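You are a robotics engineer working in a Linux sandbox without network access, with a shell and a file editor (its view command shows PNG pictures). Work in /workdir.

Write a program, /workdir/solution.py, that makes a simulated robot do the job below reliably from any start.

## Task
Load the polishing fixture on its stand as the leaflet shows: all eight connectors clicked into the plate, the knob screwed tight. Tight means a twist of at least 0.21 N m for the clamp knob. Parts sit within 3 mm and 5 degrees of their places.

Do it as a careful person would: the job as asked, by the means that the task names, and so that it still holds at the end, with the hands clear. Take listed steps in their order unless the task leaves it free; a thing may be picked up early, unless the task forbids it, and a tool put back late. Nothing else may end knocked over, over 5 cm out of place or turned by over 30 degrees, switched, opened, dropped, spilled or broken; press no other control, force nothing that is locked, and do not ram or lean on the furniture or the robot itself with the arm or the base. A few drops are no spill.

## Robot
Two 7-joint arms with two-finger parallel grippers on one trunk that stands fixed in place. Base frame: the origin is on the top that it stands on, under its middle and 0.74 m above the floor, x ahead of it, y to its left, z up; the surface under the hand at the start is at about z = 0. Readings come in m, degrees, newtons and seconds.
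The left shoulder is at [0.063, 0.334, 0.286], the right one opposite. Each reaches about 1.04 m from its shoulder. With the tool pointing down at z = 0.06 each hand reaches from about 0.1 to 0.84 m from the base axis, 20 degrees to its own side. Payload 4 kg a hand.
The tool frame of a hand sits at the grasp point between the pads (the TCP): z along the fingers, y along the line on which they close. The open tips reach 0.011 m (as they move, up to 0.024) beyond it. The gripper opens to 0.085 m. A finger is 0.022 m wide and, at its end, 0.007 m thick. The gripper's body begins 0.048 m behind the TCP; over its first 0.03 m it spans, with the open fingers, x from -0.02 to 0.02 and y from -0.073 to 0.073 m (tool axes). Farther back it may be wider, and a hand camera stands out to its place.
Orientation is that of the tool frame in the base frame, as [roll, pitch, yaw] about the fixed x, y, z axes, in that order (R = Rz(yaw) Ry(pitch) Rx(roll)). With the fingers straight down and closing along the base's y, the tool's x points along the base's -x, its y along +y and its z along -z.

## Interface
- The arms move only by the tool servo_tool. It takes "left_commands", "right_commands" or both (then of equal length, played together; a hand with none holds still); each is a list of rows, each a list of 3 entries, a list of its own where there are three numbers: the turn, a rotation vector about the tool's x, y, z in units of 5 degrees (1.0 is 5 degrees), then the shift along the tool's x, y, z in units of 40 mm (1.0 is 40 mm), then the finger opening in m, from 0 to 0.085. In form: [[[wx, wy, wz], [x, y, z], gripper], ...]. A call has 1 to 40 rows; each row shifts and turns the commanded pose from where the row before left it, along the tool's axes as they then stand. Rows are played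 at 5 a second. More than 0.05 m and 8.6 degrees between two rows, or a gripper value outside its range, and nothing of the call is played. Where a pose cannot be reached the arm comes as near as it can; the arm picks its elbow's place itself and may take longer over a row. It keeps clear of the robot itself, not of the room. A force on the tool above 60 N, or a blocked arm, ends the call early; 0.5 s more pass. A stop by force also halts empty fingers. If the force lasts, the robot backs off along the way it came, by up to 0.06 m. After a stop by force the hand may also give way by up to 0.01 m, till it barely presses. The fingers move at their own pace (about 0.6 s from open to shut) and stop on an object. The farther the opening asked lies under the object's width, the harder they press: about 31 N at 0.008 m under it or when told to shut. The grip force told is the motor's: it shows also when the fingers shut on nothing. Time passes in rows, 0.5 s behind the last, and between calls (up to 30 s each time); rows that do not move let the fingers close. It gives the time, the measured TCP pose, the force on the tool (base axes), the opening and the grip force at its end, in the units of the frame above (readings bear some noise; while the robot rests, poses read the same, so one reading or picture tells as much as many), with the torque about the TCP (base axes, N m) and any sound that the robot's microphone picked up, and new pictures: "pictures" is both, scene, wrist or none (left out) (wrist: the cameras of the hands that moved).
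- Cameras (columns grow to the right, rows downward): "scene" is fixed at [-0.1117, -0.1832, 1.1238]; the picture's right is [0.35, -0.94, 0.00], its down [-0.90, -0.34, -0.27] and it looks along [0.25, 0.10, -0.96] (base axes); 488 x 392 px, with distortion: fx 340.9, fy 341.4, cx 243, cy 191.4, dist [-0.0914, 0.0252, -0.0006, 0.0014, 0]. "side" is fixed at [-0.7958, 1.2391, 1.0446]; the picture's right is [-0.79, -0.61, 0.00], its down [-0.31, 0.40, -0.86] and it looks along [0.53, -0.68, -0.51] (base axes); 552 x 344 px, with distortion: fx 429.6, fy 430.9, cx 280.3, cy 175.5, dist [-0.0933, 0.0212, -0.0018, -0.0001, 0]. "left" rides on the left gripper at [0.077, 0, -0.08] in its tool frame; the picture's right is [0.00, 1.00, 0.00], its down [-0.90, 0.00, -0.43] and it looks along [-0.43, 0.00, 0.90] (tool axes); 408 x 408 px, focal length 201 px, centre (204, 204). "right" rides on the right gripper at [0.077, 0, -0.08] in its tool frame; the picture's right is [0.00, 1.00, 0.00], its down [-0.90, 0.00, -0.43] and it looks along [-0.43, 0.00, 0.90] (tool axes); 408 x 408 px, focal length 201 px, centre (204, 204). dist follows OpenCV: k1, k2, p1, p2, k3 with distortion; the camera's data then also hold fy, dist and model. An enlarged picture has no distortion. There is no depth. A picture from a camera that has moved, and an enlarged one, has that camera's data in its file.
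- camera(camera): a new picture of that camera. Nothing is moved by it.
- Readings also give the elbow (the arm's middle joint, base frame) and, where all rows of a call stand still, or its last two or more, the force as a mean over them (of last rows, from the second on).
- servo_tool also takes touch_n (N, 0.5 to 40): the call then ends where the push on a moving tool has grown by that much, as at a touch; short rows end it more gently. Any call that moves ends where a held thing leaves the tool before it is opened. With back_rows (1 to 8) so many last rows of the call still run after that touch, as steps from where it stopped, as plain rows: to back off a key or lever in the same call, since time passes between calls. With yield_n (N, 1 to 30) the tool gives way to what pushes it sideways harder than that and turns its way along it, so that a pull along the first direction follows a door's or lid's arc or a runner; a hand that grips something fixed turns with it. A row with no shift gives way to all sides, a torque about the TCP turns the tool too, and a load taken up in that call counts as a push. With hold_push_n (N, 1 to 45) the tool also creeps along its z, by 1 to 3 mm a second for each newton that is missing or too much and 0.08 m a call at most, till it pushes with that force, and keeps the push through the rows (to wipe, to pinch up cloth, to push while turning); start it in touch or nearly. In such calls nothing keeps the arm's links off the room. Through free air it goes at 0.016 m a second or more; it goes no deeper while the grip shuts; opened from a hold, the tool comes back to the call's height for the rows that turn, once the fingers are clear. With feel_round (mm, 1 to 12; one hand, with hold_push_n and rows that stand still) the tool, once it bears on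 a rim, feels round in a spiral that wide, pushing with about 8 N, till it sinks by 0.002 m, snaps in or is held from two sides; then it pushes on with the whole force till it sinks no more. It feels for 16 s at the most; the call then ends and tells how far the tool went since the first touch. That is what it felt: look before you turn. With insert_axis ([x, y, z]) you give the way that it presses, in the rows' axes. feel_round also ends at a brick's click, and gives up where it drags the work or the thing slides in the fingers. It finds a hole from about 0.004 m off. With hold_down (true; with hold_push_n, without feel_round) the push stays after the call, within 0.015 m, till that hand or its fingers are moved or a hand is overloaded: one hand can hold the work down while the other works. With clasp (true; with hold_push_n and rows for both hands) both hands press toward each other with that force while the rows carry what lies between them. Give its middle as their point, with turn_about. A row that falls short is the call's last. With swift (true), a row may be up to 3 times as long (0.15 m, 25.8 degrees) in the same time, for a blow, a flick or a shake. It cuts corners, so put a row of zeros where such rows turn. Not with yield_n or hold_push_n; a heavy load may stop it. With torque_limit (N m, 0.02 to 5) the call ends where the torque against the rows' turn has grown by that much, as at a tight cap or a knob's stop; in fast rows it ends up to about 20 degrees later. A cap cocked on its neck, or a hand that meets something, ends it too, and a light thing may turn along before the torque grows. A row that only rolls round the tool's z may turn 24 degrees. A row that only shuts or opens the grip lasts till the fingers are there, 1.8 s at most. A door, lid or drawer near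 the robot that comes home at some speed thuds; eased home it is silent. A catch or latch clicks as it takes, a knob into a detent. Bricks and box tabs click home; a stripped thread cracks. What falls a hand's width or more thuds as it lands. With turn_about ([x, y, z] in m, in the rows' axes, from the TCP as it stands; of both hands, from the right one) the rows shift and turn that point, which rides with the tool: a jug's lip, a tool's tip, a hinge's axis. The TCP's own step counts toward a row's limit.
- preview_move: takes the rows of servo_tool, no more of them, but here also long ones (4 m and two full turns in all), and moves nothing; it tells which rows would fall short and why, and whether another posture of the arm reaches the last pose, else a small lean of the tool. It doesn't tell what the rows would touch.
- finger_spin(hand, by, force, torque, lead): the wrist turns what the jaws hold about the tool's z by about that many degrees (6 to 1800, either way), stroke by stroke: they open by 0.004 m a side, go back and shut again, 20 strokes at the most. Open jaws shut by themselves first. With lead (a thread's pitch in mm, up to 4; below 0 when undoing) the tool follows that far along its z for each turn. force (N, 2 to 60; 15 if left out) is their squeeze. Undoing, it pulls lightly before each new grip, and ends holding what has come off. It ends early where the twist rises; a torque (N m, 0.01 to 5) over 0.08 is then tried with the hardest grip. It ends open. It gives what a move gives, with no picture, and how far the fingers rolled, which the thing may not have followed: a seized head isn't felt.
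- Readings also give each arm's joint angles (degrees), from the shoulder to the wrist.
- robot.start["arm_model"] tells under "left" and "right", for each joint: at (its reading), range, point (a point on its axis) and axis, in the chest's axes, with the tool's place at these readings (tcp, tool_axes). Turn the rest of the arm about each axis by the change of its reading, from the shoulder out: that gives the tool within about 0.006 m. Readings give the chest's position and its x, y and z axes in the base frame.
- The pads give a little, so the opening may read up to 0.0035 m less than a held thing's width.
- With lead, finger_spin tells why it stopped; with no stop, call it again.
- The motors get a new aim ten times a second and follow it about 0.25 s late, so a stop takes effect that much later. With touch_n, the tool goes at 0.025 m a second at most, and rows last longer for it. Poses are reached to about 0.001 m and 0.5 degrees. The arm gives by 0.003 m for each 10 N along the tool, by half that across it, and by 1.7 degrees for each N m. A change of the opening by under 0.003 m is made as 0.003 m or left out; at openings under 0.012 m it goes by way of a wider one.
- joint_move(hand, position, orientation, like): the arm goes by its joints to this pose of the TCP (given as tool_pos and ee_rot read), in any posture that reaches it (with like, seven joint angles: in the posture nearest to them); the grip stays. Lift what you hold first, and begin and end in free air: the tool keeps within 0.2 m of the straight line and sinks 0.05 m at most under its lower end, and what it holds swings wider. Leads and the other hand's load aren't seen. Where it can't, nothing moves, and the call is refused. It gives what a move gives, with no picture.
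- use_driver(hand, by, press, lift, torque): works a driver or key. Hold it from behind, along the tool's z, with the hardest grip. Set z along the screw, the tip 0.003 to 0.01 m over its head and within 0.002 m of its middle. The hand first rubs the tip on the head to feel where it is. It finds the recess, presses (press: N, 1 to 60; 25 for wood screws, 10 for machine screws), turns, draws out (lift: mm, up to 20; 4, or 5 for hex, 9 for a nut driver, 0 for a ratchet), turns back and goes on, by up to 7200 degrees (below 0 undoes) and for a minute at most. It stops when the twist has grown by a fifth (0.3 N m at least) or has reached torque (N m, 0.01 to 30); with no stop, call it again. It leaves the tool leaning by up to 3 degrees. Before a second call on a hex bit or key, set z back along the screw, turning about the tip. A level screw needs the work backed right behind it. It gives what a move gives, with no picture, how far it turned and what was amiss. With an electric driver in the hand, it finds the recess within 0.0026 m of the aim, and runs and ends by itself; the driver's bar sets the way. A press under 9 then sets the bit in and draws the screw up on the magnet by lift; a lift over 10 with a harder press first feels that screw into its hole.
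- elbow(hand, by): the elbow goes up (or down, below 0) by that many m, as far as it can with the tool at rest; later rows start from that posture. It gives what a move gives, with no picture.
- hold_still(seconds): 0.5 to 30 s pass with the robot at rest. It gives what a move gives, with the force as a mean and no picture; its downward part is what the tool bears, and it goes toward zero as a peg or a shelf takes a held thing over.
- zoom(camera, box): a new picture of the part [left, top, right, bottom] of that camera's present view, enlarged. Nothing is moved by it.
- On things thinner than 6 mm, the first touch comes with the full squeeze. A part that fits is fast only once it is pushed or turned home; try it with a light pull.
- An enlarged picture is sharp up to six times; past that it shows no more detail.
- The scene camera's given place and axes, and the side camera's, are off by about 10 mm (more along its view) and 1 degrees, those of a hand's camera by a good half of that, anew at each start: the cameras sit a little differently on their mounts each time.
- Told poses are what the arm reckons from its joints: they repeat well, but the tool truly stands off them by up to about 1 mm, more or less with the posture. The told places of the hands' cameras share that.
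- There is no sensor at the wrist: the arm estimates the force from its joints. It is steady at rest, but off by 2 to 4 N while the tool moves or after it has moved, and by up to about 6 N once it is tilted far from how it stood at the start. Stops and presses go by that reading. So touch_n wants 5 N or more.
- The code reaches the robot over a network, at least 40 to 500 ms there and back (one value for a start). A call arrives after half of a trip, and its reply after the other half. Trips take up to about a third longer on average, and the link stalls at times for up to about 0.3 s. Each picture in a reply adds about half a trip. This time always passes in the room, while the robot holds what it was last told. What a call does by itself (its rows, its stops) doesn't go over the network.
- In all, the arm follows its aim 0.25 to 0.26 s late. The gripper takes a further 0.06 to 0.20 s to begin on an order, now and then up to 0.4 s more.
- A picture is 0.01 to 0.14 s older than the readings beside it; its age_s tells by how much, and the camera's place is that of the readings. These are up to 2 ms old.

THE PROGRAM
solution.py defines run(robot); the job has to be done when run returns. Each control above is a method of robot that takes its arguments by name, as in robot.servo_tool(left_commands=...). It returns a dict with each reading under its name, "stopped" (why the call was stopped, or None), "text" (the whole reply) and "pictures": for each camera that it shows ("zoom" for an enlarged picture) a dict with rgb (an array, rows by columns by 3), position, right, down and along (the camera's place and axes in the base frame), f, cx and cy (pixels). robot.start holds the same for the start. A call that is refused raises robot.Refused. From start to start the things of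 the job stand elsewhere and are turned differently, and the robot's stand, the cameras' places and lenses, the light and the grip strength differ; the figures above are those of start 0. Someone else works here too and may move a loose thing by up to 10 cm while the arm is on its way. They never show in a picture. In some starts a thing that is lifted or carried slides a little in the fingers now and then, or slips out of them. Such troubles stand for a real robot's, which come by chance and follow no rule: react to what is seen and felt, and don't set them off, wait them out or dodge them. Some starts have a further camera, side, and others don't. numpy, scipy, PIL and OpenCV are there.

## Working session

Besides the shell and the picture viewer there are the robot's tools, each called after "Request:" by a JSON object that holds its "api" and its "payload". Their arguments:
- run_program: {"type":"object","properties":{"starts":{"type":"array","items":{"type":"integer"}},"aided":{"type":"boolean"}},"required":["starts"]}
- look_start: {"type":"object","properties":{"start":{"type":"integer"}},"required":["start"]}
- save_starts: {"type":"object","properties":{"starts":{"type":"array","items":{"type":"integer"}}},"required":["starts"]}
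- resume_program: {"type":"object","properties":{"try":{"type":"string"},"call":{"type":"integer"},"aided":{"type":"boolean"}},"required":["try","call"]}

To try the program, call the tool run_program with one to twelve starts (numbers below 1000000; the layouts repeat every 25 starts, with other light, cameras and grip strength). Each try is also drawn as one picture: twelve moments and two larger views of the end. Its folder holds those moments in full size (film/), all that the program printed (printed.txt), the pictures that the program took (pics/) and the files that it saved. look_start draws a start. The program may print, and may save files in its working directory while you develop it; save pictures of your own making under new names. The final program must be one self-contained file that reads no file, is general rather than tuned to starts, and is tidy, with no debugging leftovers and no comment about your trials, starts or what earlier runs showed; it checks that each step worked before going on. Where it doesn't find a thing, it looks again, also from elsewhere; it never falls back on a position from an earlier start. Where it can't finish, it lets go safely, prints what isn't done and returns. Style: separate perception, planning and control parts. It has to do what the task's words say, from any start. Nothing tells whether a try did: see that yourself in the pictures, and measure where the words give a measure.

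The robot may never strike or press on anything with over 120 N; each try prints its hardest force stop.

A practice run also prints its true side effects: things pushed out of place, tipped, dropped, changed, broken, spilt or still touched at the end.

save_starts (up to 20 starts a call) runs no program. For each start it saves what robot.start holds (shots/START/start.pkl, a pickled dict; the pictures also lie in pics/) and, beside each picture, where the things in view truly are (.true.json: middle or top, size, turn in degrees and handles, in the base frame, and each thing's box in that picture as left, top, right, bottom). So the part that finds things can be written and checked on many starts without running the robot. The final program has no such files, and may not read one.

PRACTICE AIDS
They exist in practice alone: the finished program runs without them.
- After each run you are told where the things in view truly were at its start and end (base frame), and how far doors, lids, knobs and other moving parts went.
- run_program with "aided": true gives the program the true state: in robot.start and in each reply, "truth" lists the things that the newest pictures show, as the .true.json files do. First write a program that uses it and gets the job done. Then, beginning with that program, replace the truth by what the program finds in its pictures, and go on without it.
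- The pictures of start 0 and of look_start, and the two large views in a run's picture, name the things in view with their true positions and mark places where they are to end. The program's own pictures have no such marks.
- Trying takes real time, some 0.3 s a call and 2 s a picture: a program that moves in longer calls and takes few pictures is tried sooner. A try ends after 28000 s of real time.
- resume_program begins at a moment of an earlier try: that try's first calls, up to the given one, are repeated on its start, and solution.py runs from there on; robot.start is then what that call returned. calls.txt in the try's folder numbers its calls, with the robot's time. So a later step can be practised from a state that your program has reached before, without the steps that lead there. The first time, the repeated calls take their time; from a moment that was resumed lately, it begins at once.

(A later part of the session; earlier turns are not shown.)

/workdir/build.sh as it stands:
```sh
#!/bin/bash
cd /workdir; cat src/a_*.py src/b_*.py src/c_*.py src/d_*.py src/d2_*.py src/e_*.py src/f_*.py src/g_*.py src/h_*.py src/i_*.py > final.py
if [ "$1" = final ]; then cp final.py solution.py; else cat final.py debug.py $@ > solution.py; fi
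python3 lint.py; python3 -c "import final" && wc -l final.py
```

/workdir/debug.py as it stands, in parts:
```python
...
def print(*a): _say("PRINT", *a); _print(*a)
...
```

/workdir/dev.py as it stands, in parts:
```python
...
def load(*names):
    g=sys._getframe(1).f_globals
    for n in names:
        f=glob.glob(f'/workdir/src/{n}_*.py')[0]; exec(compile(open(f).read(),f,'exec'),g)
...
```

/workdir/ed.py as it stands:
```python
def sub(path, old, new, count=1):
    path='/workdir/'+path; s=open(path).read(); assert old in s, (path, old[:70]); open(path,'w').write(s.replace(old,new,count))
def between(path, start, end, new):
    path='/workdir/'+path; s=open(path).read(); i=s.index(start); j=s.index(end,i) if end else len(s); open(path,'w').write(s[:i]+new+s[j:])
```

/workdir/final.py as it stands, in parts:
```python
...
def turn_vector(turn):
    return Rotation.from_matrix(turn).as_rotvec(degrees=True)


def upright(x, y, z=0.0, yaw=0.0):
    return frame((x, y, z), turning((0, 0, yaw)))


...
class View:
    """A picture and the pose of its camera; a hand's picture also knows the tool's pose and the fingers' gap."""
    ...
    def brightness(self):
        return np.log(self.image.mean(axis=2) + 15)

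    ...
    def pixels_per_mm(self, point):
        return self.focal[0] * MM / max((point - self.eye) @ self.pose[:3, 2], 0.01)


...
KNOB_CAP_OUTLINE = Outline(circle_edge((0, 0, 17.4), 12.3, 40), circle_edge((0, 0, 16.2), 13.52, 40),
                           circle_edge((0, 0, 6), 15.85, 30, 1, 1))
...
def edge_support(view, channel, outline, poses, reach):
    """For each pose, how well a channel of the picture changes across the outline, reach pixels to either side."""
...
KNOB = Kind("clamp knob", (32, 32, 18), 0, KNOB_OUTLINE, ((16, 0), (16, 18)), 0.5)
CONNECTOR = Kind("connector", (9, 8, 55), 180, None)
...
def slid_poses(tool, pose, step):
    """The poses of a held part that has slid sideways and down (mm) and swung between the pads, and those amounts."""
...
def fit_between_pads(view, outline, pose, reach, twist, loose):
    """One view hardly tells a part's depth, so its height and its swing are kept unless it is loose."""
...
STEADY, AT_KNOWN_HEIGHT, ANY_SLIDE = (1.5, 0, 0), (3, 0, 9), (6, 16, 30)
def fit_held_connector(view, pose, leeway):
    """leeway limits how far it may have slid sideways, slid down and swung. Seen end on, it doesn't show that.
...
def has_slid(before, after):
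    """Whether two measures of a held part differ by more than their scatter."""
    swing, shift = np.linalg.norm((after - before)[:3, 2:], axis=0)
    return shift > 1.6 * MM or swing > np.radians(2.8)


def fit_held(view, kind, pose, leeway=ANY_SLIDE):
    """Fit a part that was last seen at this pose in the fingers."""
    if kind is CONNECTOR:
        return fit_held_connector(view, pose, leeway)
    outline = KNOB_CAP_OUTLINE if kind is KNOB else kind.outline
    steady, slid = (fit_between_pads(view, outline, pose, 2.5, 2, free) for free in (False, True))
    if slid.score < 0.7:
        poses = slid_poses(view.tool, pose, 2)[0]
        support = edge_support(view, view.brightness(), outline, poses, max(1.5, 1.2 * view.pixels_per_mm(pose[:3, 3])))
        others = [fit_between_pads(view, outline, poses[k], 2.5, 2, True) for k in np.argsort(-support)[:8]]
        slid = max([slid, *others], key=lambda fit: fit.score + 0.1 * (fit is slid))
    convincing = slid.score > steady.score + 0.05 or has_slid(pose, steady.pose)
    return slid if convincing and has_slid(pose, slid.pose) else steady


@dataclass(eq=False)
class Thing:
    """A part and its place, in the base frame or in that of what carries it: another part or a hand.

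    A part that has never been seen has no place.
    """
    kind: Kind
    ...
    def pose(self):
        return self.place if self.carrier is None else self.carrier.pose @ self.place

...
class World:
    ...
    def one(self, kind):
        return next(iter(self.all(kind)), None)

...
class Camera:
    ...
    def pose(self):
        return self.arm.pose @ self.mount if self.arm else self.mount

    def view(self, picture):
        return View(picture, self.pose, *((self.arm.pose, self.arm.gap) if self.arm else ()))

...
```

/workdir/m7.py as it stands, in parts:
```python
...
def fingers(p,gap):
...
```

View /workdir/v/a.png

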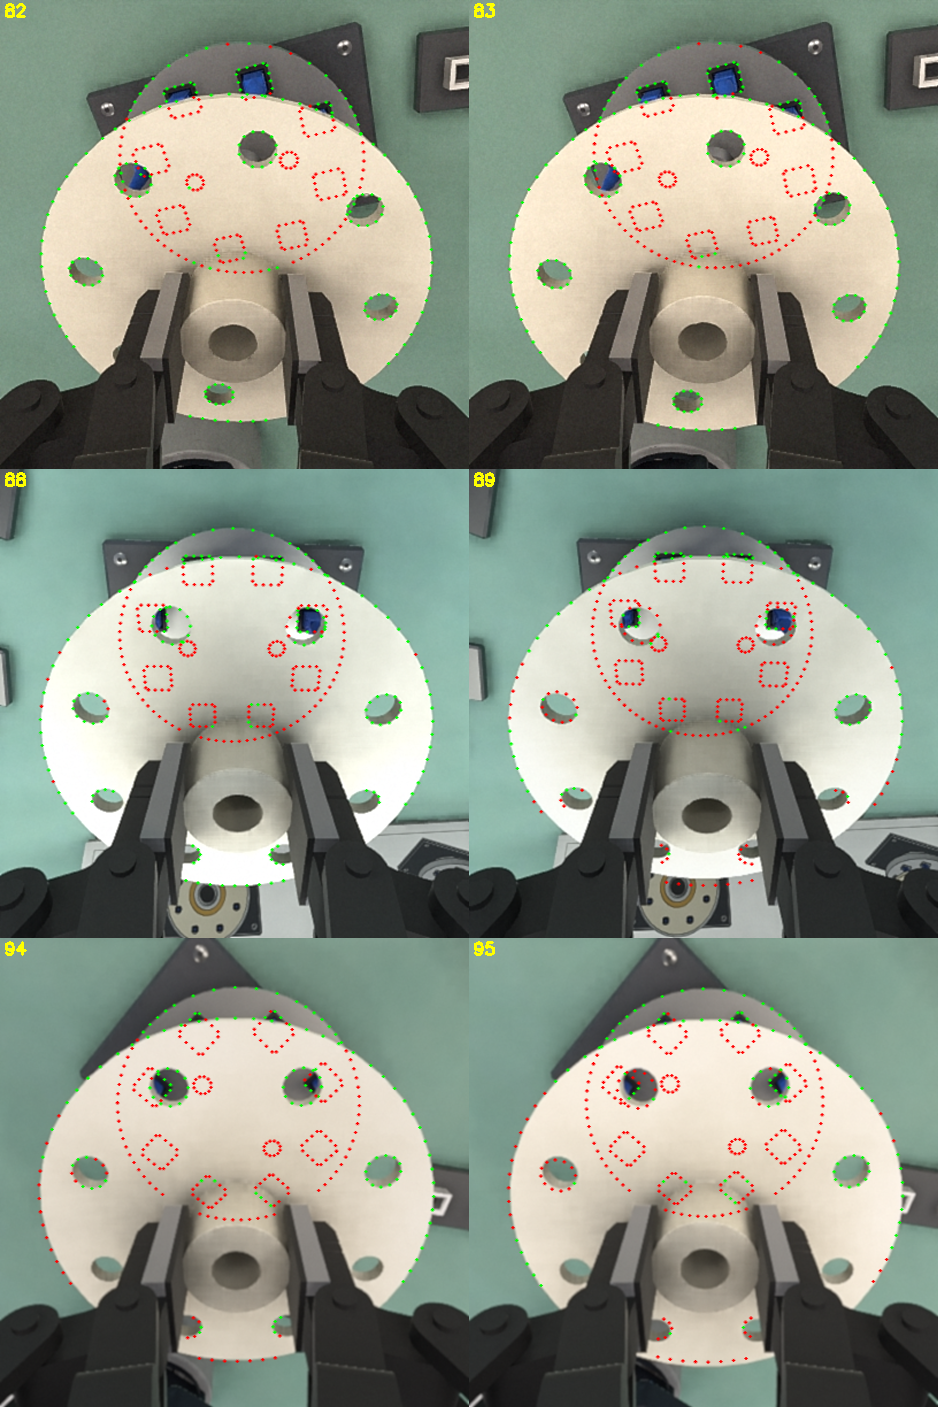

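```bash
cd /workdir; cp final.py fb.py; cat > t.py <<'E'
from ed import *
between('src/d2_conn.py','def fit_held(view',None,'''def fit_held(view, kind, pose, leeway=ANY_SLIDE):
    """Fit a part that was last seen at this pose in the fingers. A round one may also have rolled between the pads."""
    if kind is CONNECTOR:
        return fit_held_connector(view, pose, leeway)
    outline = KNOB_CAP_OUTLINE if kind is KNOB else kind.outline

    def bettered(fit, starts):
        others = [fit_between_pads(view, outline, start, 2.5, 2, True) for start in starts]
        return max([fit, *others], key=lambda one: one.score + 0.1 * (one is fit))

    steady, slid = (fit_between_pads(view, outline, pose, 2.5, 2, loose) for loose in (False, True))
    if slid.score < 0.7:
        poses = slid_poses(view.tool, pose, 2)[0]
        reach = max(1.5, 1.2 * view.pixels_per_mm(pose[:3, 3]))
        slid = bettered(slid, poses[np.argsort(-edge_support(view, view.brightness(), outline, poses, reach))[:8]])
    if slid.score < 0.7 and kind.period:
        slid = bettered(slid, [slid.pose @ upright(0, 0, 0, yaw) for yaw in range(-21, 22, 3)])
    if has_slid(pose, slid.pose) and (slid.score > steady.score + 0.05 or has_slid(pose, steady.pose)):
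        return slid
    return slid if slid.score > steady.score + 0.15 else steady
''')
E
python3 t.py; ./build.sh | tail -2; cat > m42.py <<'E'
import final as F, fb, pickle, glob, cv2, numpy as np, sys
np.set_printoptions(precision=1,suppress=True,linewidth=200)
def view_of(M,e):
    pic=dict(e['pic'],rgb=cv2.imdecode(np.frombuffer(e['jpg'],np.uint8),1)[...,::-1]); return M.View(pic,e['pose'],e['tool'],e['gap'])
K={k.name:k for k in (F.PLATE,F.GUIDE,F.LARGE_RING,F.SMALL_RING,F.KNOB)}
n=0
for d in sorted(glob.glob('runs/029_*')+glob.glob('runs/031_*')):
    cnt=0
    for e in pickle.load(open(d+'/log.pkl','rb')):
        for tag,name,pin,pout,s in e['fits']:
            if tag=='held' and name in K and cnt<16:
                cnt+=1; n+=1; v=view_of(F,e); f=F.fit_held(v,K[name],pin)
                if abs(f.score-s)>.03 or f.score<.6:
                    T=v.tool[:3,:3]
                    print(d[5:],e['n'],name[:7],f'{s:.2f}->{f.score:.2f}','d',T.T@(f.pose-pout)[:3,3]*1e3,'r',F.turn_vector(T.T@f.pose[:3,:3]@pout[:3,:3].T@T))
print(n)
E
python3 m42.py
```

```text
long lines []
2243 final.py
029_start17 98 boot gu 0.83->0.98 d [ 0.1 -0.  -0.3] r [ 0.1 -0.   0. ]
029_start17 99 boot gu 0.83->0.98 d [ 0.2  0.  -0.3] r [ 0.1 -0.   0. ]
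029_start18 88 small r 0.50->0.70 d [ 0.2  0.1 -0.1] r [ 0.2  0.9 -0. ]
029_start31 87 boot gu 0.65->0.99 d [ 0.3 -0.1 -0.8] r [ 0.6 -0.1  0.2]
029_start31 88 boot gu 0.63->0.98 d [ 0.3 -0.1 -0.8] r [ 0.6 -0.1  0.2]
029_start32 111 small r 0.59->0.59 d [0. 0. 0.] r [ 0. -0.  0.]
029_start32 112 small r 0.53->0.69 d [-0.4 -0.   0.3] r [ 0.1  0.3 -0. ]
029_start34 109 boot gu 0.58->0.97 d [ 0.1 -0.1 -0.6] r [ 0.4  1.  -0.1]
029_start34 110 boot gu 0.58->0.96 d [ 0.1 -0.  -0.6] r [ 0.4  1.  -0.1]
029_start41 95 boot gu 0.71->0.98 d [-0.1  0.   0.5] r [-0.4 -0.  -0.1]
029_start41 96 boot gu 0.72->1.00 d [-0.1  0.   0.5] r [-0.4 -0.1 -0.1]
029_start50 92 large r 0.63->0.94 d [ 0.2  0.  -0.5] r [ 0.2 -0.2 -0.1]
029_start50 93 large r 0.71->0.94 d [ 0.2 -0.2 -0.4] r [ 0.4 -0.2 -0.1]
029_start50 98 small r 0.57->0.57 d [0. 0. 0.] r [ 0. -0.  0.]
029_start50 99 small r 0.55->0.55 d [0. 0. 0.] r [ 0.  0. -0.]
031_start52 107 boot gu 0.50->0.85 d [-0.1  0.  -0.2] r [-1.8  0.3 -7. ]
031_start52 108 boot gu 0.51->0.84 d [-0.1  0.  -0.2] r [-1.7  0.3 -6.6]
031_start52 109 boot gu 0.47->0.85 d [-0.1 -0.  -0.2] r [-1.4  0.3 -5.6]
031_start52 110 boot gu 0.30->0.86 d [-0.1 -0.1 -1. ] r [-1.7  0.3 -9.5]
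031_start52 111 boot gu 0.33->0.87 d [-0.1 -0.1 -0.9] r [-1.6  0.3 -9.4]
031_start52 112 boot gu 0.31->0.89 d [-0.  -0.2 -1.1] r [ -1.8   0.4 -10.1]
031_start52 113 boot gu 0.32->0.87 d [-0.  -0.2 -1.1] r [ -1.8   0.4 -10.2]
031_start52 114 boot gu 0.31->0.87 d [ 0.  -0.2 -1.4] r [ -1.8   0.4 -10.7]
031_start52 115 boot gu 0.30->0.85 d [-0.  -0.2 -1.4] r [ -1.6   0.4 -10. ]
031_start52 116 boot gu 0.27->0.88 d [-0.3 -0.2 -1.4] r [ -1.7  -0.6 -11.1]
031_start52 117 boot gu 0.25->0.85 d [-0.3 -0.2 -1.4] r [ -1.8  -0.6 -10.9]
031_start52 118 boot gu 0.29->0.87 d [-0.  -0.3 -1.7] r [ -1.6   0.1 -10.9]
031_start52 119 boot gu 0.29->0.87 d [-0.  -0.3 -1.7] r [ -1.5   0.  -10.7]
031_start52 120 boot gu 0.46->0.87 d [-0.1  0.  -0.2] r [ -2.8   0.6 -11.5]
031_start56 83 large r 0.59->0.59 d [0. 0. 0.] r [0. 0. 0.]
031_start60 77 boot gu 0.57->0.97 d [ 0.1  0.  -0.8] r [-0.7 -0.   0. ]
031_start60 78 boot gu 0.53->0.98 d [ 0.1  0.  -0.7] r [-0.7 -0.1 -0. ]
031_start60 83 large r 0.54->0.85 d [-0.   0.2 -0.2] r [-0.6 -0.5  0.2]
031_start63 93 boot gu 0.69->0.99 d [-0.1  0.   0.5] r [-0.3  0.2 -0. ]
031_start63 94 boot gu 0.72->0.99 d [-0.1  0.   0.4] r [-0.3  0.2 -0. ]
031_start63 95 boot gu 0.47->0.97 d [-0.1  0.1  0.3] r [-0.3 -2.3  0.5]
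031_start63 96 boot gu 0.47->0.97 d [-0.2  0.1  0.3] r [-0.3 -2.3  0.5]
031_start64 89 boot gu 0.39->0.94 d [ 0.2 -0.   0.2] r [ 0.2  2.5 -0.2]
031_start64 90 boot gu 0.42->0.94 d [0.2 0.  0.2] r [ 0.4  2.5 -0.2]
031_start64 95 large r 0.59->0.59 d [0. 0. 0.] r [0. 0. 0.]
031_start64 96 large r 0.53->0.53 d [0. 0. 0.] r [-0.  0.  0.]
031_start64 107 clamp k 0.66->0.82 d [ 0.3 -0.1 -0.6] r [ 0.3 -0.2  0. ]
031_start66 101 small r 0.52->0.69 d [ 0.7  0.1 -0.8] r [-1.3 -0.4 -0. ]
031_start66 102 small r 0.60->0.60 d [0. 0. 0.] r [-0. -0.  0.]
253
```

```bash
cd /workdir && ls && wc -l src/*.py && cat build.sh
```

```text
base0.py
build.sh
cal0.pkl
cals.pkl
clicks.py
debug.py
debug.txt
dev.py
ed.py
emb.py
exp.py
fb.py
final.py
fit0.py
found.pkl
held_cases.pkl
hv.py
lay.py
lint.py
lv.py
m1.py
m10.py
m11.py
m12.py
m13.py
m14.py
m15.py
m16.py
m17.py
m18.py
m19.py
m2.py
m20.py
m21.py
m22.py
m23.py
m24.py
m25.py
m26.py
m27.py
m28.py
m29.py
m3.py
m30.py
m31.py
m32.py
m33.py
m34.py
m35.py
m36.py
m37.py
m38.py
m39.py
m4.py
m40.py
m41.py
m42.py
m5.py
m6.py
m7.py
m8.py
m9.py
mkx.py
mounts.py
old
p1.py
p2.py
p3.py
p4.py
par0.pkl
pics
runs
shots
show.py
sm.py
solution.py
src
start0
t.py
tools.py
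v
walls.pkl
xbase.py
   128 src/a_geom.py
   209 src/b_view.py
   137 src/c_parts.py
   192 src/d2_conn.py
   170 src/d_search.py
    49 src/e_world.py
   279 src/f_arm.py
   370 src/g_plan.py
   189 src/h_control.py
   520 src/i_job.py
  2243 total
#!/bin/bash
cd /workdir; cat src/a_*.py src/b_*.py src/c_*.py src/d_*.py src/d2_*.py src/e_*.py src/f_*.py src/g_*.py src/h_*.py src/i_*.py > final.py
if [ "$1" = final ]; then cp final.py solution.py; else cat final.py debug.py $@ > solution.py; fi
python3 lint.py; python3 -c "import final" && wc -l final.py
```

```bash
cd /workdir && cat src/h_control.py
```

```text
# ======================================================================================================
# Control
# ======================================================================================================

class Setback(Exception):
    """Something didn't work out; the step may be tried again."""


class Failure(Exception):
    """The job can't go on."""


class Camera:
    """The scene camera, or the camera of an arm. Its mount is its pose in the base frame or in the tool's."""

    def __init__(self, robot, name, arm=None):
        self.robot, self.name, self.arm = robot, name, arm
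        self.told = told_pose(robot.start["pictures"][name])
        self.mount = inverse(arm.pose) @ self.told if arm else self.told
        self.lens = View(robot.start["pictures"][name], self.told)

    @property
    def pose(self):
        return self.arm.pose @ self.mount if self.arm else self.mount

    def view(self, picture):
        return View(picture, self.pose, *((self.arm.pose, self.arm.gap) if self.arm else ()))

    def enlarge(self, low, high):
        reply = self.robot.zoom(camera=self.name, box=[int(edge) for edge in (*low, *high)])
        return self.view(reply["pictures"]["zoom"])

    def look(self, points=None):
        """A new view: the whole picture, or the part of it that shows these points."""
        if points is None:
            return self.view(self.robot.camera(camera=self.name)["pictures"][self.name])
        self.lens.pose, size = self.pose, self.lens.size
        pixels = np.clip(self.lens.project(points), 0, size)
        half = np.clip(np.max(np.ptp(pixels, axis=0) / size), 1 / 6, 1) * size / 2
        centre = np.clip((pixels.min(axis=0) + pixels.max(axis=0)) / 2, half, size - half)
        return self.enlarge(centre - half, centre + half)

    def calibrate(self):
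        """Find the camera's true place on the hand from the open fingers; tells whether they were made out."""
        tips = [box_corners(*box((-16, 16), (side * 34, side * 64), (-34, 20))) for side in (-1, 1)]
        mount, score = find_mount([self.look(apply(self.arm.pose, tip)) for tip in tips])
        if score > 0.8:
            self.mount = mount
        return score > 0.8


ROW_TURN, ROW_SHIFT, MOST_ROWS = 5, 0.04, 40


class Arm:
    """One arm: its last readings, the sounds heard so far, the pose that it aims at, and the moves that it can make.

    Rows count from the aim, not from the measured pose, which strays a little and gives under a load.
    """

    def __init__(self, robot, side):
        self.robot, self.side = robot, side
        chest = frame(robot.start["chest position"], np.transpose(robot.start["chest axes"]))
        self.kinematics = Kinematics(robot.start["arm_model"][side], chest)
        self.shunned, self.opening, self.heard = [], WIDEST, ""
        self.note(robot.start)
        self.camera = Camera(robot, side, self)

    def note(self, reply, aim=None):
        turn = Rotation.from_euler("xyz", reply[f"{self.side}_ee_rot"], degrees=True).as_matrix()
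        self.pose = frame(reply[f"{self.side}_tool_pos"], turn)
        self.joints, self.gap = np.array(reply[f"{self.side}_joint angles"], float), reply[f"{self.side}_finger_gap"]
        self.stopped = reply.get("stopped")
        self.heard += "".join(line for line in reply.get("text", "").splitlines() if line.startswith("heard"))
        give = (3 + 0.6 * np.linalg.norm(reply[f"{self.side}_force"])) * MM
        followed = aim is not None and not self.stopped and np.linalg.norm(aim[:3, 3] - self.pose[:3, 3]) < give
        self.aim = aim if followed else self.pose

    def rows(self, targets, step):
        """The rows that lead straight through the targets, each with the pose at which it ends."""
        rows, start = [], self.aim
        for target in targets:
            turn, shift = turn_vector(start[:3, :3].T @ target[:3, :3]), target[:3, 3] - start[:3, 3]
            count = int(max(np.linalg.norm(shift) / step, np.linalg.norm(turn) / 6)) + 1
            poses = [frame(start[:3, 3] + shift * share, start[:3, :3] @ turning(turn * share))
                     for share in np.linspace(0, 1, count + 1)]
            for before, after in zip(poses, poses[1:]):
                motion = np.round([turn / ROW_TURN / count, shift @ before[:3, :3] / ROW_SHIFT / count], 6)
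                rows.append(([*motion.tolist(), float(self.opening)], after))
            start = target
        return rows

    def play(self, rows, **options):
        for first in range(0, len(rows), MOST_ROWS):
            commands, ends = zip(*rows[first:first + MOST_ROWS])
            try:
                reply = self.robot.servo_tool(**{f"{self.side}_commands": list(commands)}, pictures="none", **options)
            except self.robot.Refused as refusal:
                raise Setback(f"a move was refused: {refusal}") from refusal
            self.note(reply, ends[-1])
            if self.stopped:
                break

    def move(self, *targets, step=0.02, **options):
        self.play(self.rows(targets, step), **options)

    def sink(self, depth, force, step):
        """Go straight down until this force is felt."""
        start = self.aim
        self.move(shifted(start, -depth * UP), step=step, touch_n=force)
        if self.stopped and apart(start, self.pose) < 2 * MM:
            self.aim = shifted(start, (self.pose[2, 3] - start[2, 3]) * UP)

    def rise_to(self, height):
        if self.aim[2, 3] < height:
            self.move(shifted(self.aim, (height - self.aim[2, 3]) * UP))

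    def press(self, touching, force):
        """Press with this force on what the tool just touches at that pose."""
        self.move(shifted(touching, self.kinematics.compliance(self.joints) @ force), step=0.002)

    def set_fingers(self, opening):
        self.opening = opening
        self.move(self.aim, self.aim)

    def feel_in(self, force):
        """Feel round for the hole under the held part."""
        self.move(self.aim, self.aim, hold_push_n=force, feel_round=3, insert_axis=(-self.pose[2, :3]).tolist())
        self.aim = self.pose

    def can_reach(self, *targets):
        commands = [row for row, _ in self.rows(targets, 0.03)[:MOST_ROWS]]
        return "fall short" not in self.robot.preview_move(**{f"{self.side}_commands": commands})["text"]

    def jump(self, joints):
        """Go straight to these joint angles."""
        pose = self.kinematics.forward(joints[None])[0][0]
        orientation = Rotation.from_matrix(pose[:3, :3]).as_euler("xyz", degrees=True)
        try:
            reply = self.robot.joint_move(hand=self.side, position=pose[:3, 3].tolist(),
                                          orientation=orientation.tolist(), like=joints.tolist())
        except self.robot.Refused as refusal:
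            raise Setback(f"a joint move was refused: {refusal}") from refusal
        self.note(reply, pose)
        self.aim = shifted(self.aim, (self.pose[:3, 3] - self.aim[:3, 3]) / 2)
        if self.stopped or np.abs(self.joints - joints).max() > 25:
            raise Setback(f"the {self.side} arm didn't arrive: {self.stopped}")

    def spin(self, by, **options):
        """Turn what is between the fingers, which end open; gives how far they rolled."""
        reply = self.robot.finger_spin(hand=self.side, by=by, **options)
        self.note(reply)
        self.opening = self.gap
        return reply["fingers rolled"]


class Pilot:
    """Moves one arm at a time across the bench, while the other rests out of its way."""

    def __init__(self, planner):
        self.planner, self.busy = planner, None

    def follow(self, arm, goal):
        try:
            stops = self.planner.path(arm, goal)
            if not stops:
                raise Setback(f"the {arm.side} arm has no free path")
            for joints in stops:
                arm.jump(joints)
        except Setback:
            arm.shunned.append(goal)
            raise

    def forget(self):
        """Give the shunned postures another chance."""
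        for arm in self.planner.arms:
            arm.shunned.clear()

    def rest(self, arm):
        if np.abs(arm.joints - REST).max() > 15:
            self.follow(arm, REST)

    def travel(self, arm, goal):
        self.rest(self.planner.other(arm))
        self.busy = arm
        if np.abs(arm.joints - goal).max() > 3:
            self.follow(arm, goal)
```

```bash
cd /workdir && cat src/i_job.py
```

```text
# ======================================================================================================
# The job
# ======================================================================================================

STACK = {PLATE: 0.030, GUIDE: 0.058, LARGE_RING: 0.0865, SMALL_RING: 0.1005, KNOB: 0.1145}
BENCH_MIDDLE = (0.25, -0.05)
SEARCH_SPOTS = np.array([(x, y, 0) for x in (0.3, 0.05, 0.52) for y in (-0.1, 0.15, -0.35, 0.4, -0.58)])
STRAY = 0.13
SURE, SURE_ASKEW = 0.5, 0.65


class Lookout:
    """Keeps the world up to date by taking views."""

    def __init__(self, robot, world, pilot):
        self.world, self.pilot, self.arms = world, pilot, pilot.planner.arms
        self.scene, self.glimpses = Camera(robot, "scene"), []

    def is_free(self, pose, seeker):
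        """Whether nothing else that is known lies at this place."""
        others = [thing for thing in self.world.things if thing is not seeker and thing.carrier is None]
        return not any(thing.kind.covers(apply(inverse(thing.pose), pose[:3, 3])) for thing in others)

    def search(self, camera, table, thing):
        """The pose at which an enlarged view confirms the thing on this map, or None."""
        for guess in table.guesses(thing.kind, 4, 0.5):
            if self.is_free(guess, thing):
                fit = fit_on_table(camera.look(apply(guess, thing.kind.hull(15))), thing.kind, guess, any_yaw=True)
                if fit.score > SURE and fit.seen > 0.5:
                    return fit.pose if thing.place is None else turned_like(fit.pose, thing.pose, thing.kind.period)
        return None

    def search_askew(self, camera, thing):
        """The pose of a round part that rests on something near where it was lost, or None."""
        kind, near = thing.kind, upright(*thing.pose[:2, 3], 0, yaw_of(thing.pose))
        view = camera.look(apply(near, ring_points(STRAY + kind.radius, 0.02)))
        guess = fit_askew(view, kind, shifted(near, STACK[kind] * UP), STRAY).pose
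        fit = fit_askew(camera.look(apply(guess, kind.hull(15))), kind, guess, 8 * MM)
        return fit.pose if fit.score > SURE_ASKEW and fit.seen > 0.7 else None

    def without_known_blue(self, view):
        for connector in self.world.all(CONNECTOR):
            view.hide(apply(connector.pose, CONNECTOR.hull(3)))
        view.hide(apply(self.world.one(LEAFLET).pose, LEAFLET.outline.points))
        return view

    def search_connector(self, camera, thing):
        """The pose of a connector near where it was lost, or None. It takes this view and one from elsewhere."""
        spot = bluest_spot(self.without_known_blue(camera.look()), thing.pose, 1.5 * STRAY)
        view = self.without_known_blue(camera.look(spot + ring_points(0.06, 0)))
        others = [other for other in self.glimpses[-3:] if np.linalg.norm(view.eye - other.eye) > 0.04]
        self.glimpses.append(view)
        fit = max((fit_silhouette([view, other], spot) for other in others), key=lambda fit: fit.score, default=None)
        if fit is None or fit.score < max(SURE, 0.72 * fit.seen):
            return None
        return fit.pose if lean_of(fit.pose) > FALLEN_LEAN else turned_like(fit.pose, thing.pose, 90)

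    def scan(self, camera, centre, reach):
        """Look for the lost things by their footprints on the mat."""
        table = TableMap(camera.look(), centre, reach)
        for thing in [thing for thing in self.world.lost if thing.kind is not CONNECTOR]:
            pose = self.search(camera, table, thing)
            if pose is not None:
                self.world.find(thing, pose)

    def scan_closely(self, camera, centre):
        """Look for the things that were lost near this point: in their places after all, or astray."""
        seen_before = [thing for thing in self.world.lost if thing.place is not None]
        for thing in [thing for thing in seen_before if apart(thing.pose, frame(centre)) < 0.3]:
            search = self.search_connector if thing.kind is CONNECTOR else self.search_askew
            if thing.carrier and self.is_there(camera, thing):
                self.world.find(thing, thing.pose, thing.carrier)
            elif thing.kind is not HOLDER and (pose := search(camera, thing)) is not None:
                self.world.find(thing, pose)

    def learn_bench(self):
        """Register the scene camera on the things found so far; then it shows leaflet, mat and partition."""
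        if not self.world.things:
            return
        self.scene.mount = self.scene.told
        drift, score = find_drift(self.scene.look(), [(thing.kind, thing.pose) for thing in self.world.things])
        if score < 0.4:
            return
        self.scene.mount = drift @ self.scene.told
        self.scan(self.scene, BENCH_MIDDLE, 0.7)
        view, stand = self.scene.look(), self.world.one(STAND)
        leaflet = max((fit_leaflet([view], guess, 20) for guess in guess_leaflet(view)), key=lambda fit: fit.score)
        if stand and leaflet.score > 0.3:
            self.world.things.append(Thing(LEAFLET, leaflet.pose))
            self.world.mat = mat_corners(view)
            self.world.partition = find_partition(self.world.mat, bench_frame(stand.pose, leaflet.pose), leaflet.pose)

    def survey(self):
        """Find everything on the bench. Fingers that don't stand out against their background are turned to another."""
        self.world.lost += [Thing(kind, None) for kind in (STAND, HOLDER, HOLDER, *STACK)]
        for arm in self.arms:
            for _ in range(4):
                if arm.camera.calibrate():
                    break
                arm.move(arm.aim @ upright(0, 0, 0, -20 * np.sign(arm.joints[6])))
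            self.scan(arm.camera, BENCH_MIDDLE, 0.6)
        self.learn_bench()
        self.seek()
        for holder in self.world.all(HOLDER):
            self.world.things += [Thing(CONNECTOR, frame((spot + 8 * UP) * MM), holder) for spot in SLOT_SPOTS]

    def look_from_above(self):
        for arm in self.arms:
            self.pilot.rest(arm)
        if self.world.partition is None:
            self.learn_bench()
        else:
            self.scan(self.scene, BENCH_MIDDLE, 0.7)

    def look_down_on(self, spot):
        viewpoint = self.pilot.planner.viewpoint(spot, self.pilot.busy)
        if viewpoint:
            arm, joints = viewpoint
            self.pilot.travel(arm, joints)
            self.scan(arm.camera, spot, 0.3)
            self.scan_closely(arm.camera, spot)
            if self.world.partition is None:
                self.learn_bench()

    def seek(self):
        """Look for what is lost: around where it was, then with the scene camera, then from one place after another."""
        self.glimpses.clear()
        last = [thing.pose[:3, 3] * (1, 1, 0) for thing in self.world.lost if thing.place is not None]
        close = [spot + offset for spot in last for offset in ((0, 0, 0), *ring_points(0.08, 0, 3))]
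        looks = [*[partial(self.look_down_on, spot) for spot in close], self.look_from_above,
                 *[partial(self.look_down_on, spot) for spot in SEARCH_SPOTS]]
        for look in looks:
            if not self.world.missing():
                return
            try:
                look()
            except Setback as setback:
                print(f"While looking around, {setback}.")
        if self.world.missing():
            raise Failure(f"the {self.world.missing().name} isn't found")

    def track(self, view, thing):
        """Correct the place of a thing that should be where it was; tells whether it is, or None if it is hidden."""
        height = 0 if thing.carrier is None else STACK[thing.kind]
        pose = thing.pose if thing.kind is CONNECTOR else upright(*thing.pose[:2, 3], height, yaw_of(thing.pose))
        fit = fit_on_table(view, thing.kind, pose)
        if fit.seen < 0.12 and not view.shows(view.project(apply(pose, thing.kind.hull()))).all():
            return None
        if thing.carrier is None and thing.kind.is_round and fit.score < SURE_ASKEW:
            askew = fit_askew(view, thing.kind, thing.pose, 6 * MM)
            fit = askew if askew.score > max(SURE_ASKEW, fit.score + 0.2) else fit
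        if fit.score > SURE - 0.05:
            thing.put(fit.pose, thing.carrier)
        return fit.score > SURE - 0.05

    def is_there(self, camera, thing):
        """Whether an enlarged view shows the thing in its place; None if it is hidden."""
        view = camera.look(apply(thing.pose, thing.kind.hull(10)))
        if thing.kind is not CONNECTOR:
            return self.track(view, thing)
        return (thing.carrier or self.track(view, thing)) and shows_connector(view, thing.pose)

    def miss(self, thing):
        self.world.lose(thing)
        raise Setback(f"the {thing.kind.name} isn't seen in its place")

    def check_around(self, arm, centre):
        """Follow the loose things near the hand that somebody has moved; tells whether there were any."""
        view, moved = arm.camera.look(), False
        for thing in self.world.on(None):
            if thing.kind not in (STAND, LEAFLET, CONNECTOR) and apart(thing.pose, centre) < 0.25:
                in_sight = np.mean(view.shows(view.project(apply(thing.pose, thing.kind.hull())))) > 0.5
                if in_sight and fit_on_table(view, thing.kind, thing.pose).score < 0.4:
                    pose = self.search(arm.camera, TableMap(view, thing.pose[:2, 3], STRAY + thing.kind.radius), thing)
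                    if pose is not None:
                        moved |= apart(pose, thing.pose) > 8 * MM
                        thing.put(pose)
        return moved

    def check_part(self, arm, part):
        """Measure a part that is about to be taken; a connector in a holder is measured by that."""
        thing = part.carrier or part
        view = arm.camera.look(apply(thing.pose, thing.kind.hull(10)))
        if not self.track(view, thing) and not is_fallen(part):
            self.miss(thing)
        if part.kind is CONNECTOR and shows_connector(view, part.pose) is False:
            self.miss(part)

    def check_hold(self, arm, part, seat, leeway):
        """Measure the held part in the fingers, and what it is to be set on; tells whether the part has slid."""
        anchor = seat.carrier
        points = [apply(part.pose, part.kind.hull(12)), *([apply(anchor.pose, anchor.kind.hull(5))] if anchor else [])]
        view = arm.camera.look(np.vstack(points))
        fit = fit_held(view, part.kind, part.pose, leeway)
        slid = has_slid(part.pose, fit.pose) and (part.kind is not CONNECTOR or leeway is ANY_SLIDE)
        if fit.score > 0.35:
            part.put(fit.pose, arm)
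        view.hide(apply(part.pose, part.kind.hull(2)))
        if anchor and self.track(view, anchor) is False and part.kind is CONNECTOR:
            raise Setback(f"the {anchor.kind.name} isn't seen in its place")
        return slid


ENTRIES = {PLATE: 0.010, CONNECTOR: 0.010, GUIDE: 0.067, LARGE_RING: 0.0385, SMALL_RING: 0.0245, KNOB: 0.0105}
CLEAR_HEIGHT = 0.17
TOUCH = 9
PUSH_FORCES, PUSH_LEANS = range(13, 50, 4), (0.14, 0.22, 0.08)
KNOB_LEAD, KNOB_TURNS, KNOB_TORQUE = 1.25, 6, 0.32


def tool_over(part, seat, height):
    """The tool's pose that holds the part this high over the seat, turned the nearest way that fits."""
    return shifted(turned_like(seat.pose, part.pose, part.kind.period), height * UP) @ inverse(part.place)


class Handler:
    """Takes parts and sets them down."""

    def __init__(self, world, pilot, lookout):
        self.world, self.pilot, self.lookout = world, pilot, lookout
        self.held, self.height_in_doubt = None, False

    def descend(self, arm, stance, way):
        """Follow the way down but for its last pose, once the arm is known to reach that."""
        if not arm.can_reach(*way):
            arm.shunned.append(stance.joints)
            raise Setback(f"the {arm.side} arm can't come down in this posture")
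        arm.move(*way[:-1])

    def pick(self, arm, stance):
        part, grip, grasp = stance.target, GRIPS[stance.target.kind], stance.grasp.pose
        self.pilot.travel(arm, stance.joints)
        if self.lookout.check_around(arm, part.pose):
            raise Setback("something was moved")
        self.lookout.check_part(arm, part)
        near = max(0.07 - part.pose[2, 3], (part.kind.size[2] + 8) * MM) - grip.tips * MM
        arm.opening = grip.opening()
        above = shifted(part.pose @ grasp, rise_over(part.pose) * UP)
        self.descend(arm, stance, [above, shifted(part.pose @ grasp, near * UP), part.pose @ grasp])
        try:
            self.lookout.check_part(arm, part)
            goal = part.pose @ grasp
            arm.move(shifted(goal, near * UP), goal, step=0.005, touch_n=TOUCH)
            if arm.pose[2, 3] > goal[2, 3] + 2.5 * MM:
                raise Setback(f"the fingers met something beside the {part.kind.name}")
            self.close_on(arm, part, stance.grasp)
        finally:
            arm.rise_to(above[2, 3])

    def close_on(self, arm, part, grasp):
        """A fallen connector is taken just above what it lies on, and the fingers' gap tells which way round it is."""
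        grip, fallen = GRIPS[part.kind], is_fallen(part)
        if fallen:
            arm.sink(7 * MM, TOUCH, 2 * MM)
            arm.rise_to(arm.pose[2, 3] + MM)
        arm.set_fingers(0.0)
        if abs(arm.gap - grip.width(grasp.yaw)) > 4 * MM:
            arm.set_fingers(grip.opening())
            raise Setback(f"the fingers didn't close on the {part.kind.name}")
        part.put(part.pose, arm)
        part.place[1, 3] = inverse(grasp.pose)[1, 3]
        if fallen and (arm.gap > 8.4 * MM) != (abs(part.place[1, 0]) > 0.7):
            part.place = part.place @ upright(0, 0, 0, 90)
        self.held, self.height_in_doubt = part, False

    def let_go(self, arm):
        """Open the fingers; gives the part that was in them."""
        part, self.held = self.held, None
        part.put(part.pose)
        arm.set_fingers(GRIPS[part.kind].opening())
        return part

    def check_grip(self, arm):
        if self.held and arm.gap < 2 * MM:
            part = self.let_go(arm)
            self.world.lose(part)
            arm.rise_to(CLEAR_HEIGHT)
            raise Setback(f"the {part.kind.name} slipped out")

    def check_hold(self, arm, seat, leeway):
        """A connector is easily mixed up with others behind it, so its slide is confirmed from higher up."""
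        self.check_grip(arm)
        part, held_at, start = self.held, self.held.place, arm.aim
        slid = self.lookout.check_hold(arm, part, seat, leeway)
        if slid and part.kind is CONNECTOR:
            part.place = held_at
            arm.move(shifted(start, 0.04 * UP))
            slid = self.lookout.check_hold(arm, part, seat, leeway)
            arm.move(start)
        if slid:
            self.height_in_doubt = True
            raise Setback(f"the {part.kind.name} has slid in the fingers")

    def place(self, arm, stance):
        part, seat = self.held, stance.target
        self.check_grip(arm)
        self.pilot.travel(arm, stance.joints)
        self.check_hold(arm, seat, ANY_SLIDE)
        if seat.carrier is None:
            seat.put(turned_like(seat.pose, part.pose, 0))
        entry = ENTRIES[part.kind] if seat.carrier else 0.0
        above = tool_over(part, seat, rise_over(seat.pose))
        self.descend(arm, stance, [above, tool_over(part, seat, entry + 14 * MM), tool_over(part, seat, 0)])
        try:
            self.check_hold(arm, seat, STEADY)
            if part.kind is CONNECTOR and seat.carrier and self.height_in_doubt:
                self.gauge(arm, seat)
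            goal = tool_over(part, seat, 0)
            arm.move(tool_over(part, seat, entry + 7 * MM), step=0.005)
            if seat.carrier is None:
                self.sink(arm, shifted(goal, -10 * MM * UP), TOUCH)
            elif part.kind is CONNECTOR:
                self.click_in(arm, seat, goal)
            elif part.kind is KNOB:
                self.screw_on(arm, goal)
            else:
                self.lower(arm, goal)
            self.let_go(arm).put(seat.pose, seat.carrier)
        except Failure:
            self.let_go(arm)
            raise
        finally:
            arm.rise_to(above[2, 3])
        if self.lookout.is_there(arm.camera, part) is False:
            self.lookout.miss(part)

    def sink(self, arm, goal, force, step=4 * MM):
        """Go straight down until the force is felt or the goal is passed; gives the height left."""
        arm.sink(arm.aim[2, 3] - goal[2, 3] + 5 * MM, force, step)
        self.check_grip(arm)
        return arm.pose[2, 3] - goal[2, 3]

    def gauge(self, arm, seat):
        """Touch the connector on the rim of its socket, to learn how low it hangs in the fingers."""
        part, hover, rim = self.held, arm.aim, seat.pose[2, 3] + ENTRIES[CONNECTOR]
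        arm.move(shifted(tool_over(part, seat, 22 * MM), 4 * MM * hover[:3, 1]), step=0.005)
        self.sink(arm, tool_over(part, seat, 5 * MM), TOUCH - 2)
        if not arm.stopped:
            raise Setback("the connector doesn't touch its socket")
        part.put(at_height(arm.camera.pose[:3, 3], part.pose, rim), arm)
        arm.rise_to(tool_over(part, seat, 22 * MM)[2, 3])
        self.lookout.check_hold(arm, part, seat, AT_KNOWN_HEIGHT)
        self.height_in_doubt = False

    def lower(self, arm, goal):
        if self.sink(arm, goal, TOUCH) > 2.5 * MM:
            arm.feel_in(TOUCH)
            if self.sink(arm, goal, TOUCH + 3) > 2.5 * MM:
                raise Setback(f"the {self.held.kind.name} doesn't go down")

    def click_in(self, arm, seat, goal):
        """Only the click tells that a connector is home. The push leans inwards, so that the plate doesn't tip."""
        arm.heard = ""
        if self.sink(arm, goal, TOUCH - 1, 2.5 * MM) > 8 * MM and "snap" not in arm.heard:
            arm.feel_in(TOUCH)
        if "snap" in arm.heard:
            return arm.rise_to(arm.pose[2, 3])
        if arm.pose[2, 3] - goal[2, 3] > 8 * MM or apart(arm.pose, goal) > 4 * MM:
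            self.height_in_doubt = True
            raise Setback("the connector doesn't find its socket")
        inward, touching = unit((seat.carrier.pose - seat.pose)[:3, 3] * (1, 1, 0)), arm.aim
        for lean in PUSH_LEANS:
            self.push_home(arm, lean * inward - UP)
            if "snap" in arm.heard:
                return
            arm.set_fingers(GRIPS[CONNECTOR].opening())
            arm.move(touching)
            arm.set_fingers(0.0)
        raise Failure("a connector doesn't click")

    def push_home(self, arm, way):
        """Push harder and harder until the click is heard, or the fingers stray or slide; then ease off."""
        touching, start = arm.aim, arm.pose
        for force in PUSH_FORCES:
            arm.press(touching, force * way)
            astray = apart(arm.pose, start) > 2.2 * MM or start[2, 3] - arm.pose[2, 3] > 7 * MM
            if "snap" in arm.heard or arm.stopped or astray:
                break
        arm.move(shifted(touching, (arm.pose[2, 3] - start[2, 3]) * UP), step=0.004)

    def screw_on(self, arm, goal):
        """The knob is tight once the twist rises to the torque at the thread's end; if it jams early, it is undone."""
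        if self.sink(arm, goal, 6) > (KNOB_TURNS * KNOB_LEAD + 2) * MM:
            arm.feel_in(TOUCH)
        turned = 0
        for _ in range(8):
            turned += arm.spin(1800, force=15, torque=KNOB_TORQUE, lead=KNOB_LEAD)
            if "rose to the torque" in (arm.stopped or ""):
                if turned > 360 * KNOB_TURNS / 2:
                    return
                arm.spin(-turned - 180, force=30, lead=-KNOB_LEAD)
                turned = 0
        raise Failure("the clamp knob doesn't come tight")

    def put_down(self, arm):
        """Set the held part down on the nearest free spot, whichever way up it is."""
        arm.rise_to(CLEAR_HEIGHT)
        for spot in self.pilot.planner.free_spots(self.held.kind, self.held.pose)[:1]:
            arm.move(shifted(arm.aim, (spot.pose - self.held.pose)[:3, 3] * (1, 1, 0)), touch_n=TOUCH)
        arm.sink(arm.aim[2, 3], TOUCH, 4 * MM)
        self.let_go(arm)
        arm.rise_to(CLEAR_HEIGHT)


STEP_NAMES = ("the plate on its stand", "the far four connectors", "the near four connectors", "the boot guide",
              "the large ring weight", "the small ring weight", "the clamp knob")


@dataclass
class Step:
    """A step of the leaflet: its parts, and the seats that they go into."""
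    parts: list
    seats: list

    def open_ends(self):
        """The parts and the seats that are still to be joined."""
        pairs = [(part, seat) for part in self.parts for seat in self.seats
                 if part.carrier is seat.carrier and apart(part.pose, seat.pose) < 10 * MM]
        joined = [one for pair in pairs for one in pair]
        return [part for part in self.parts if part not in joined], [seat for seat in self.seats if seat not in joined]


def leaflet_steps(world):
    """The steps that STEP_NAMES lists. A seated plate has the axes of the stand."""
    stand, plate, guide = world.one(STAND), world.one(PLATE), world.one(GUIDE)
    bench = inverse(bench_frame(stand.pose, world.one(LEAFLET).pose))
    far, near = sorted(world.all(HOLDER), key=lambda holder: -(bench @ holder.pose)[1, 3])

    def sockets(side):
        spots = [spot for spot in (SOCKET_SPOTS + 3 * UP) * MM if side * apply(bench @ stand.pose, spot)[1] > 0]
        return [Thing(CONNECTOR, frame(spot), plate) for spot in spots]

    def stacking(kind, carrier):
        return Step([world.one(kind)], [Thing(kind, frame((STACK[kind] - STACK.get(carrier.kind, 0)) * UP), carrier)])

    return [stacking(PLATE, stand), Step(world.on(far), sockets(1)), Step(world.on(near), sockets(-1)),
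            stacking(GUIDE, plate), *[stacking(kind, guide) for kind in (LARGE_RING, SMALL_RING, KNOB)]]


MOST_TRIES = 20


class Job:
    def __init__(self, robot):
        self.world, self.arms = World(), [Arm(robot, side) for side in ("left", "right")]
        self.planner = Planner(self.world, self.arms)
        self.pilot = Pilot(self.planner)
        self.lookout = Lookout(robot, self.world, self.pilot)
        self.handler = Handler(self.world, self.pilot, self.lookout)
        self.steps_done = 0

    def bring_held(self, seats):
        """Bring the held part into one of the seats, or else to a free spot."""
        arm, part = self.pilot.busy, self.handler.held
        self.handler.check_grip(arm)
        stance = self.planner.onward(arm, part, seats)
        if not stance:
            self.pilot.forget()
            raise Setback(f"there is no place for the {part.kind.name}")
        self.handler.place(arm, stance)

    def bring_one(self, parts, seats):
        """Bring one of the parts into one of the seats, or to a free spot on its way there."""
        transfer = self.planner.next_transfer(parts, seats, self.pilot.busy)
        if not transfer:
            self.pilot.forget()
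            raise Setback(f"no grasp brings the {parts[0].kind.name} on")
        try:
            self.handler.pick(transfer.arm, transfer.pick)
        except Setback:
            transfer.arm.shunned.append(transfer.pick.joints)
            raise
        self.handler.place(transfer.arm, transfer.place)

    def work_through(self, step):
        tries = 0
        while (ends := step.open_ends())[1]:
            try:
                self.bring_held(ends[1]) if self.handler.held else self.bring_one(*ends)
            except Setback as setback:
                print(f"Setback: {setback}.")
            self.lookout.seek()
            tries += 1
            if len(step.open_ends()[1]) < len(ends[1]):
                tries = 0
                self.pilot.forget()
            elif tries > MOST_TRIES:
                raise Failure("too many setbacks in a row")

    def work(self):
        self.lookout.survey()
        for step in leaflet_steps(self.world):
            self.work_through(step)
            self.steps_done += 1

    def stand_down(self):
        """Set down what is still held, and take the hands out of the way."""
        self.pilot.forget()
        for tries_left in reversed(range(5)):
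            try:
                if self.handler.held:
                    self.bring_held([]) if tries_left > 1 else self.handler.put_down(self.pilot.busy)
                for arm in self.arms:
                    self.pilot.rest(arm)
                return
            except Setback as setback:
                print(f"While standing down, {setback}.")


def run(robot):
    job = Job(robot)
    try:
        job.work()
    except Exception as failure:
        print(f"Stopped ({type(failure).__name__}): {failure}.")
    job.stand_down()
    left = STEP_NAMES[job.steps_done:]
    print(f"Not done: {', '.join(left)}." if left else "The fixture is loaded and the knob is tight.")
```

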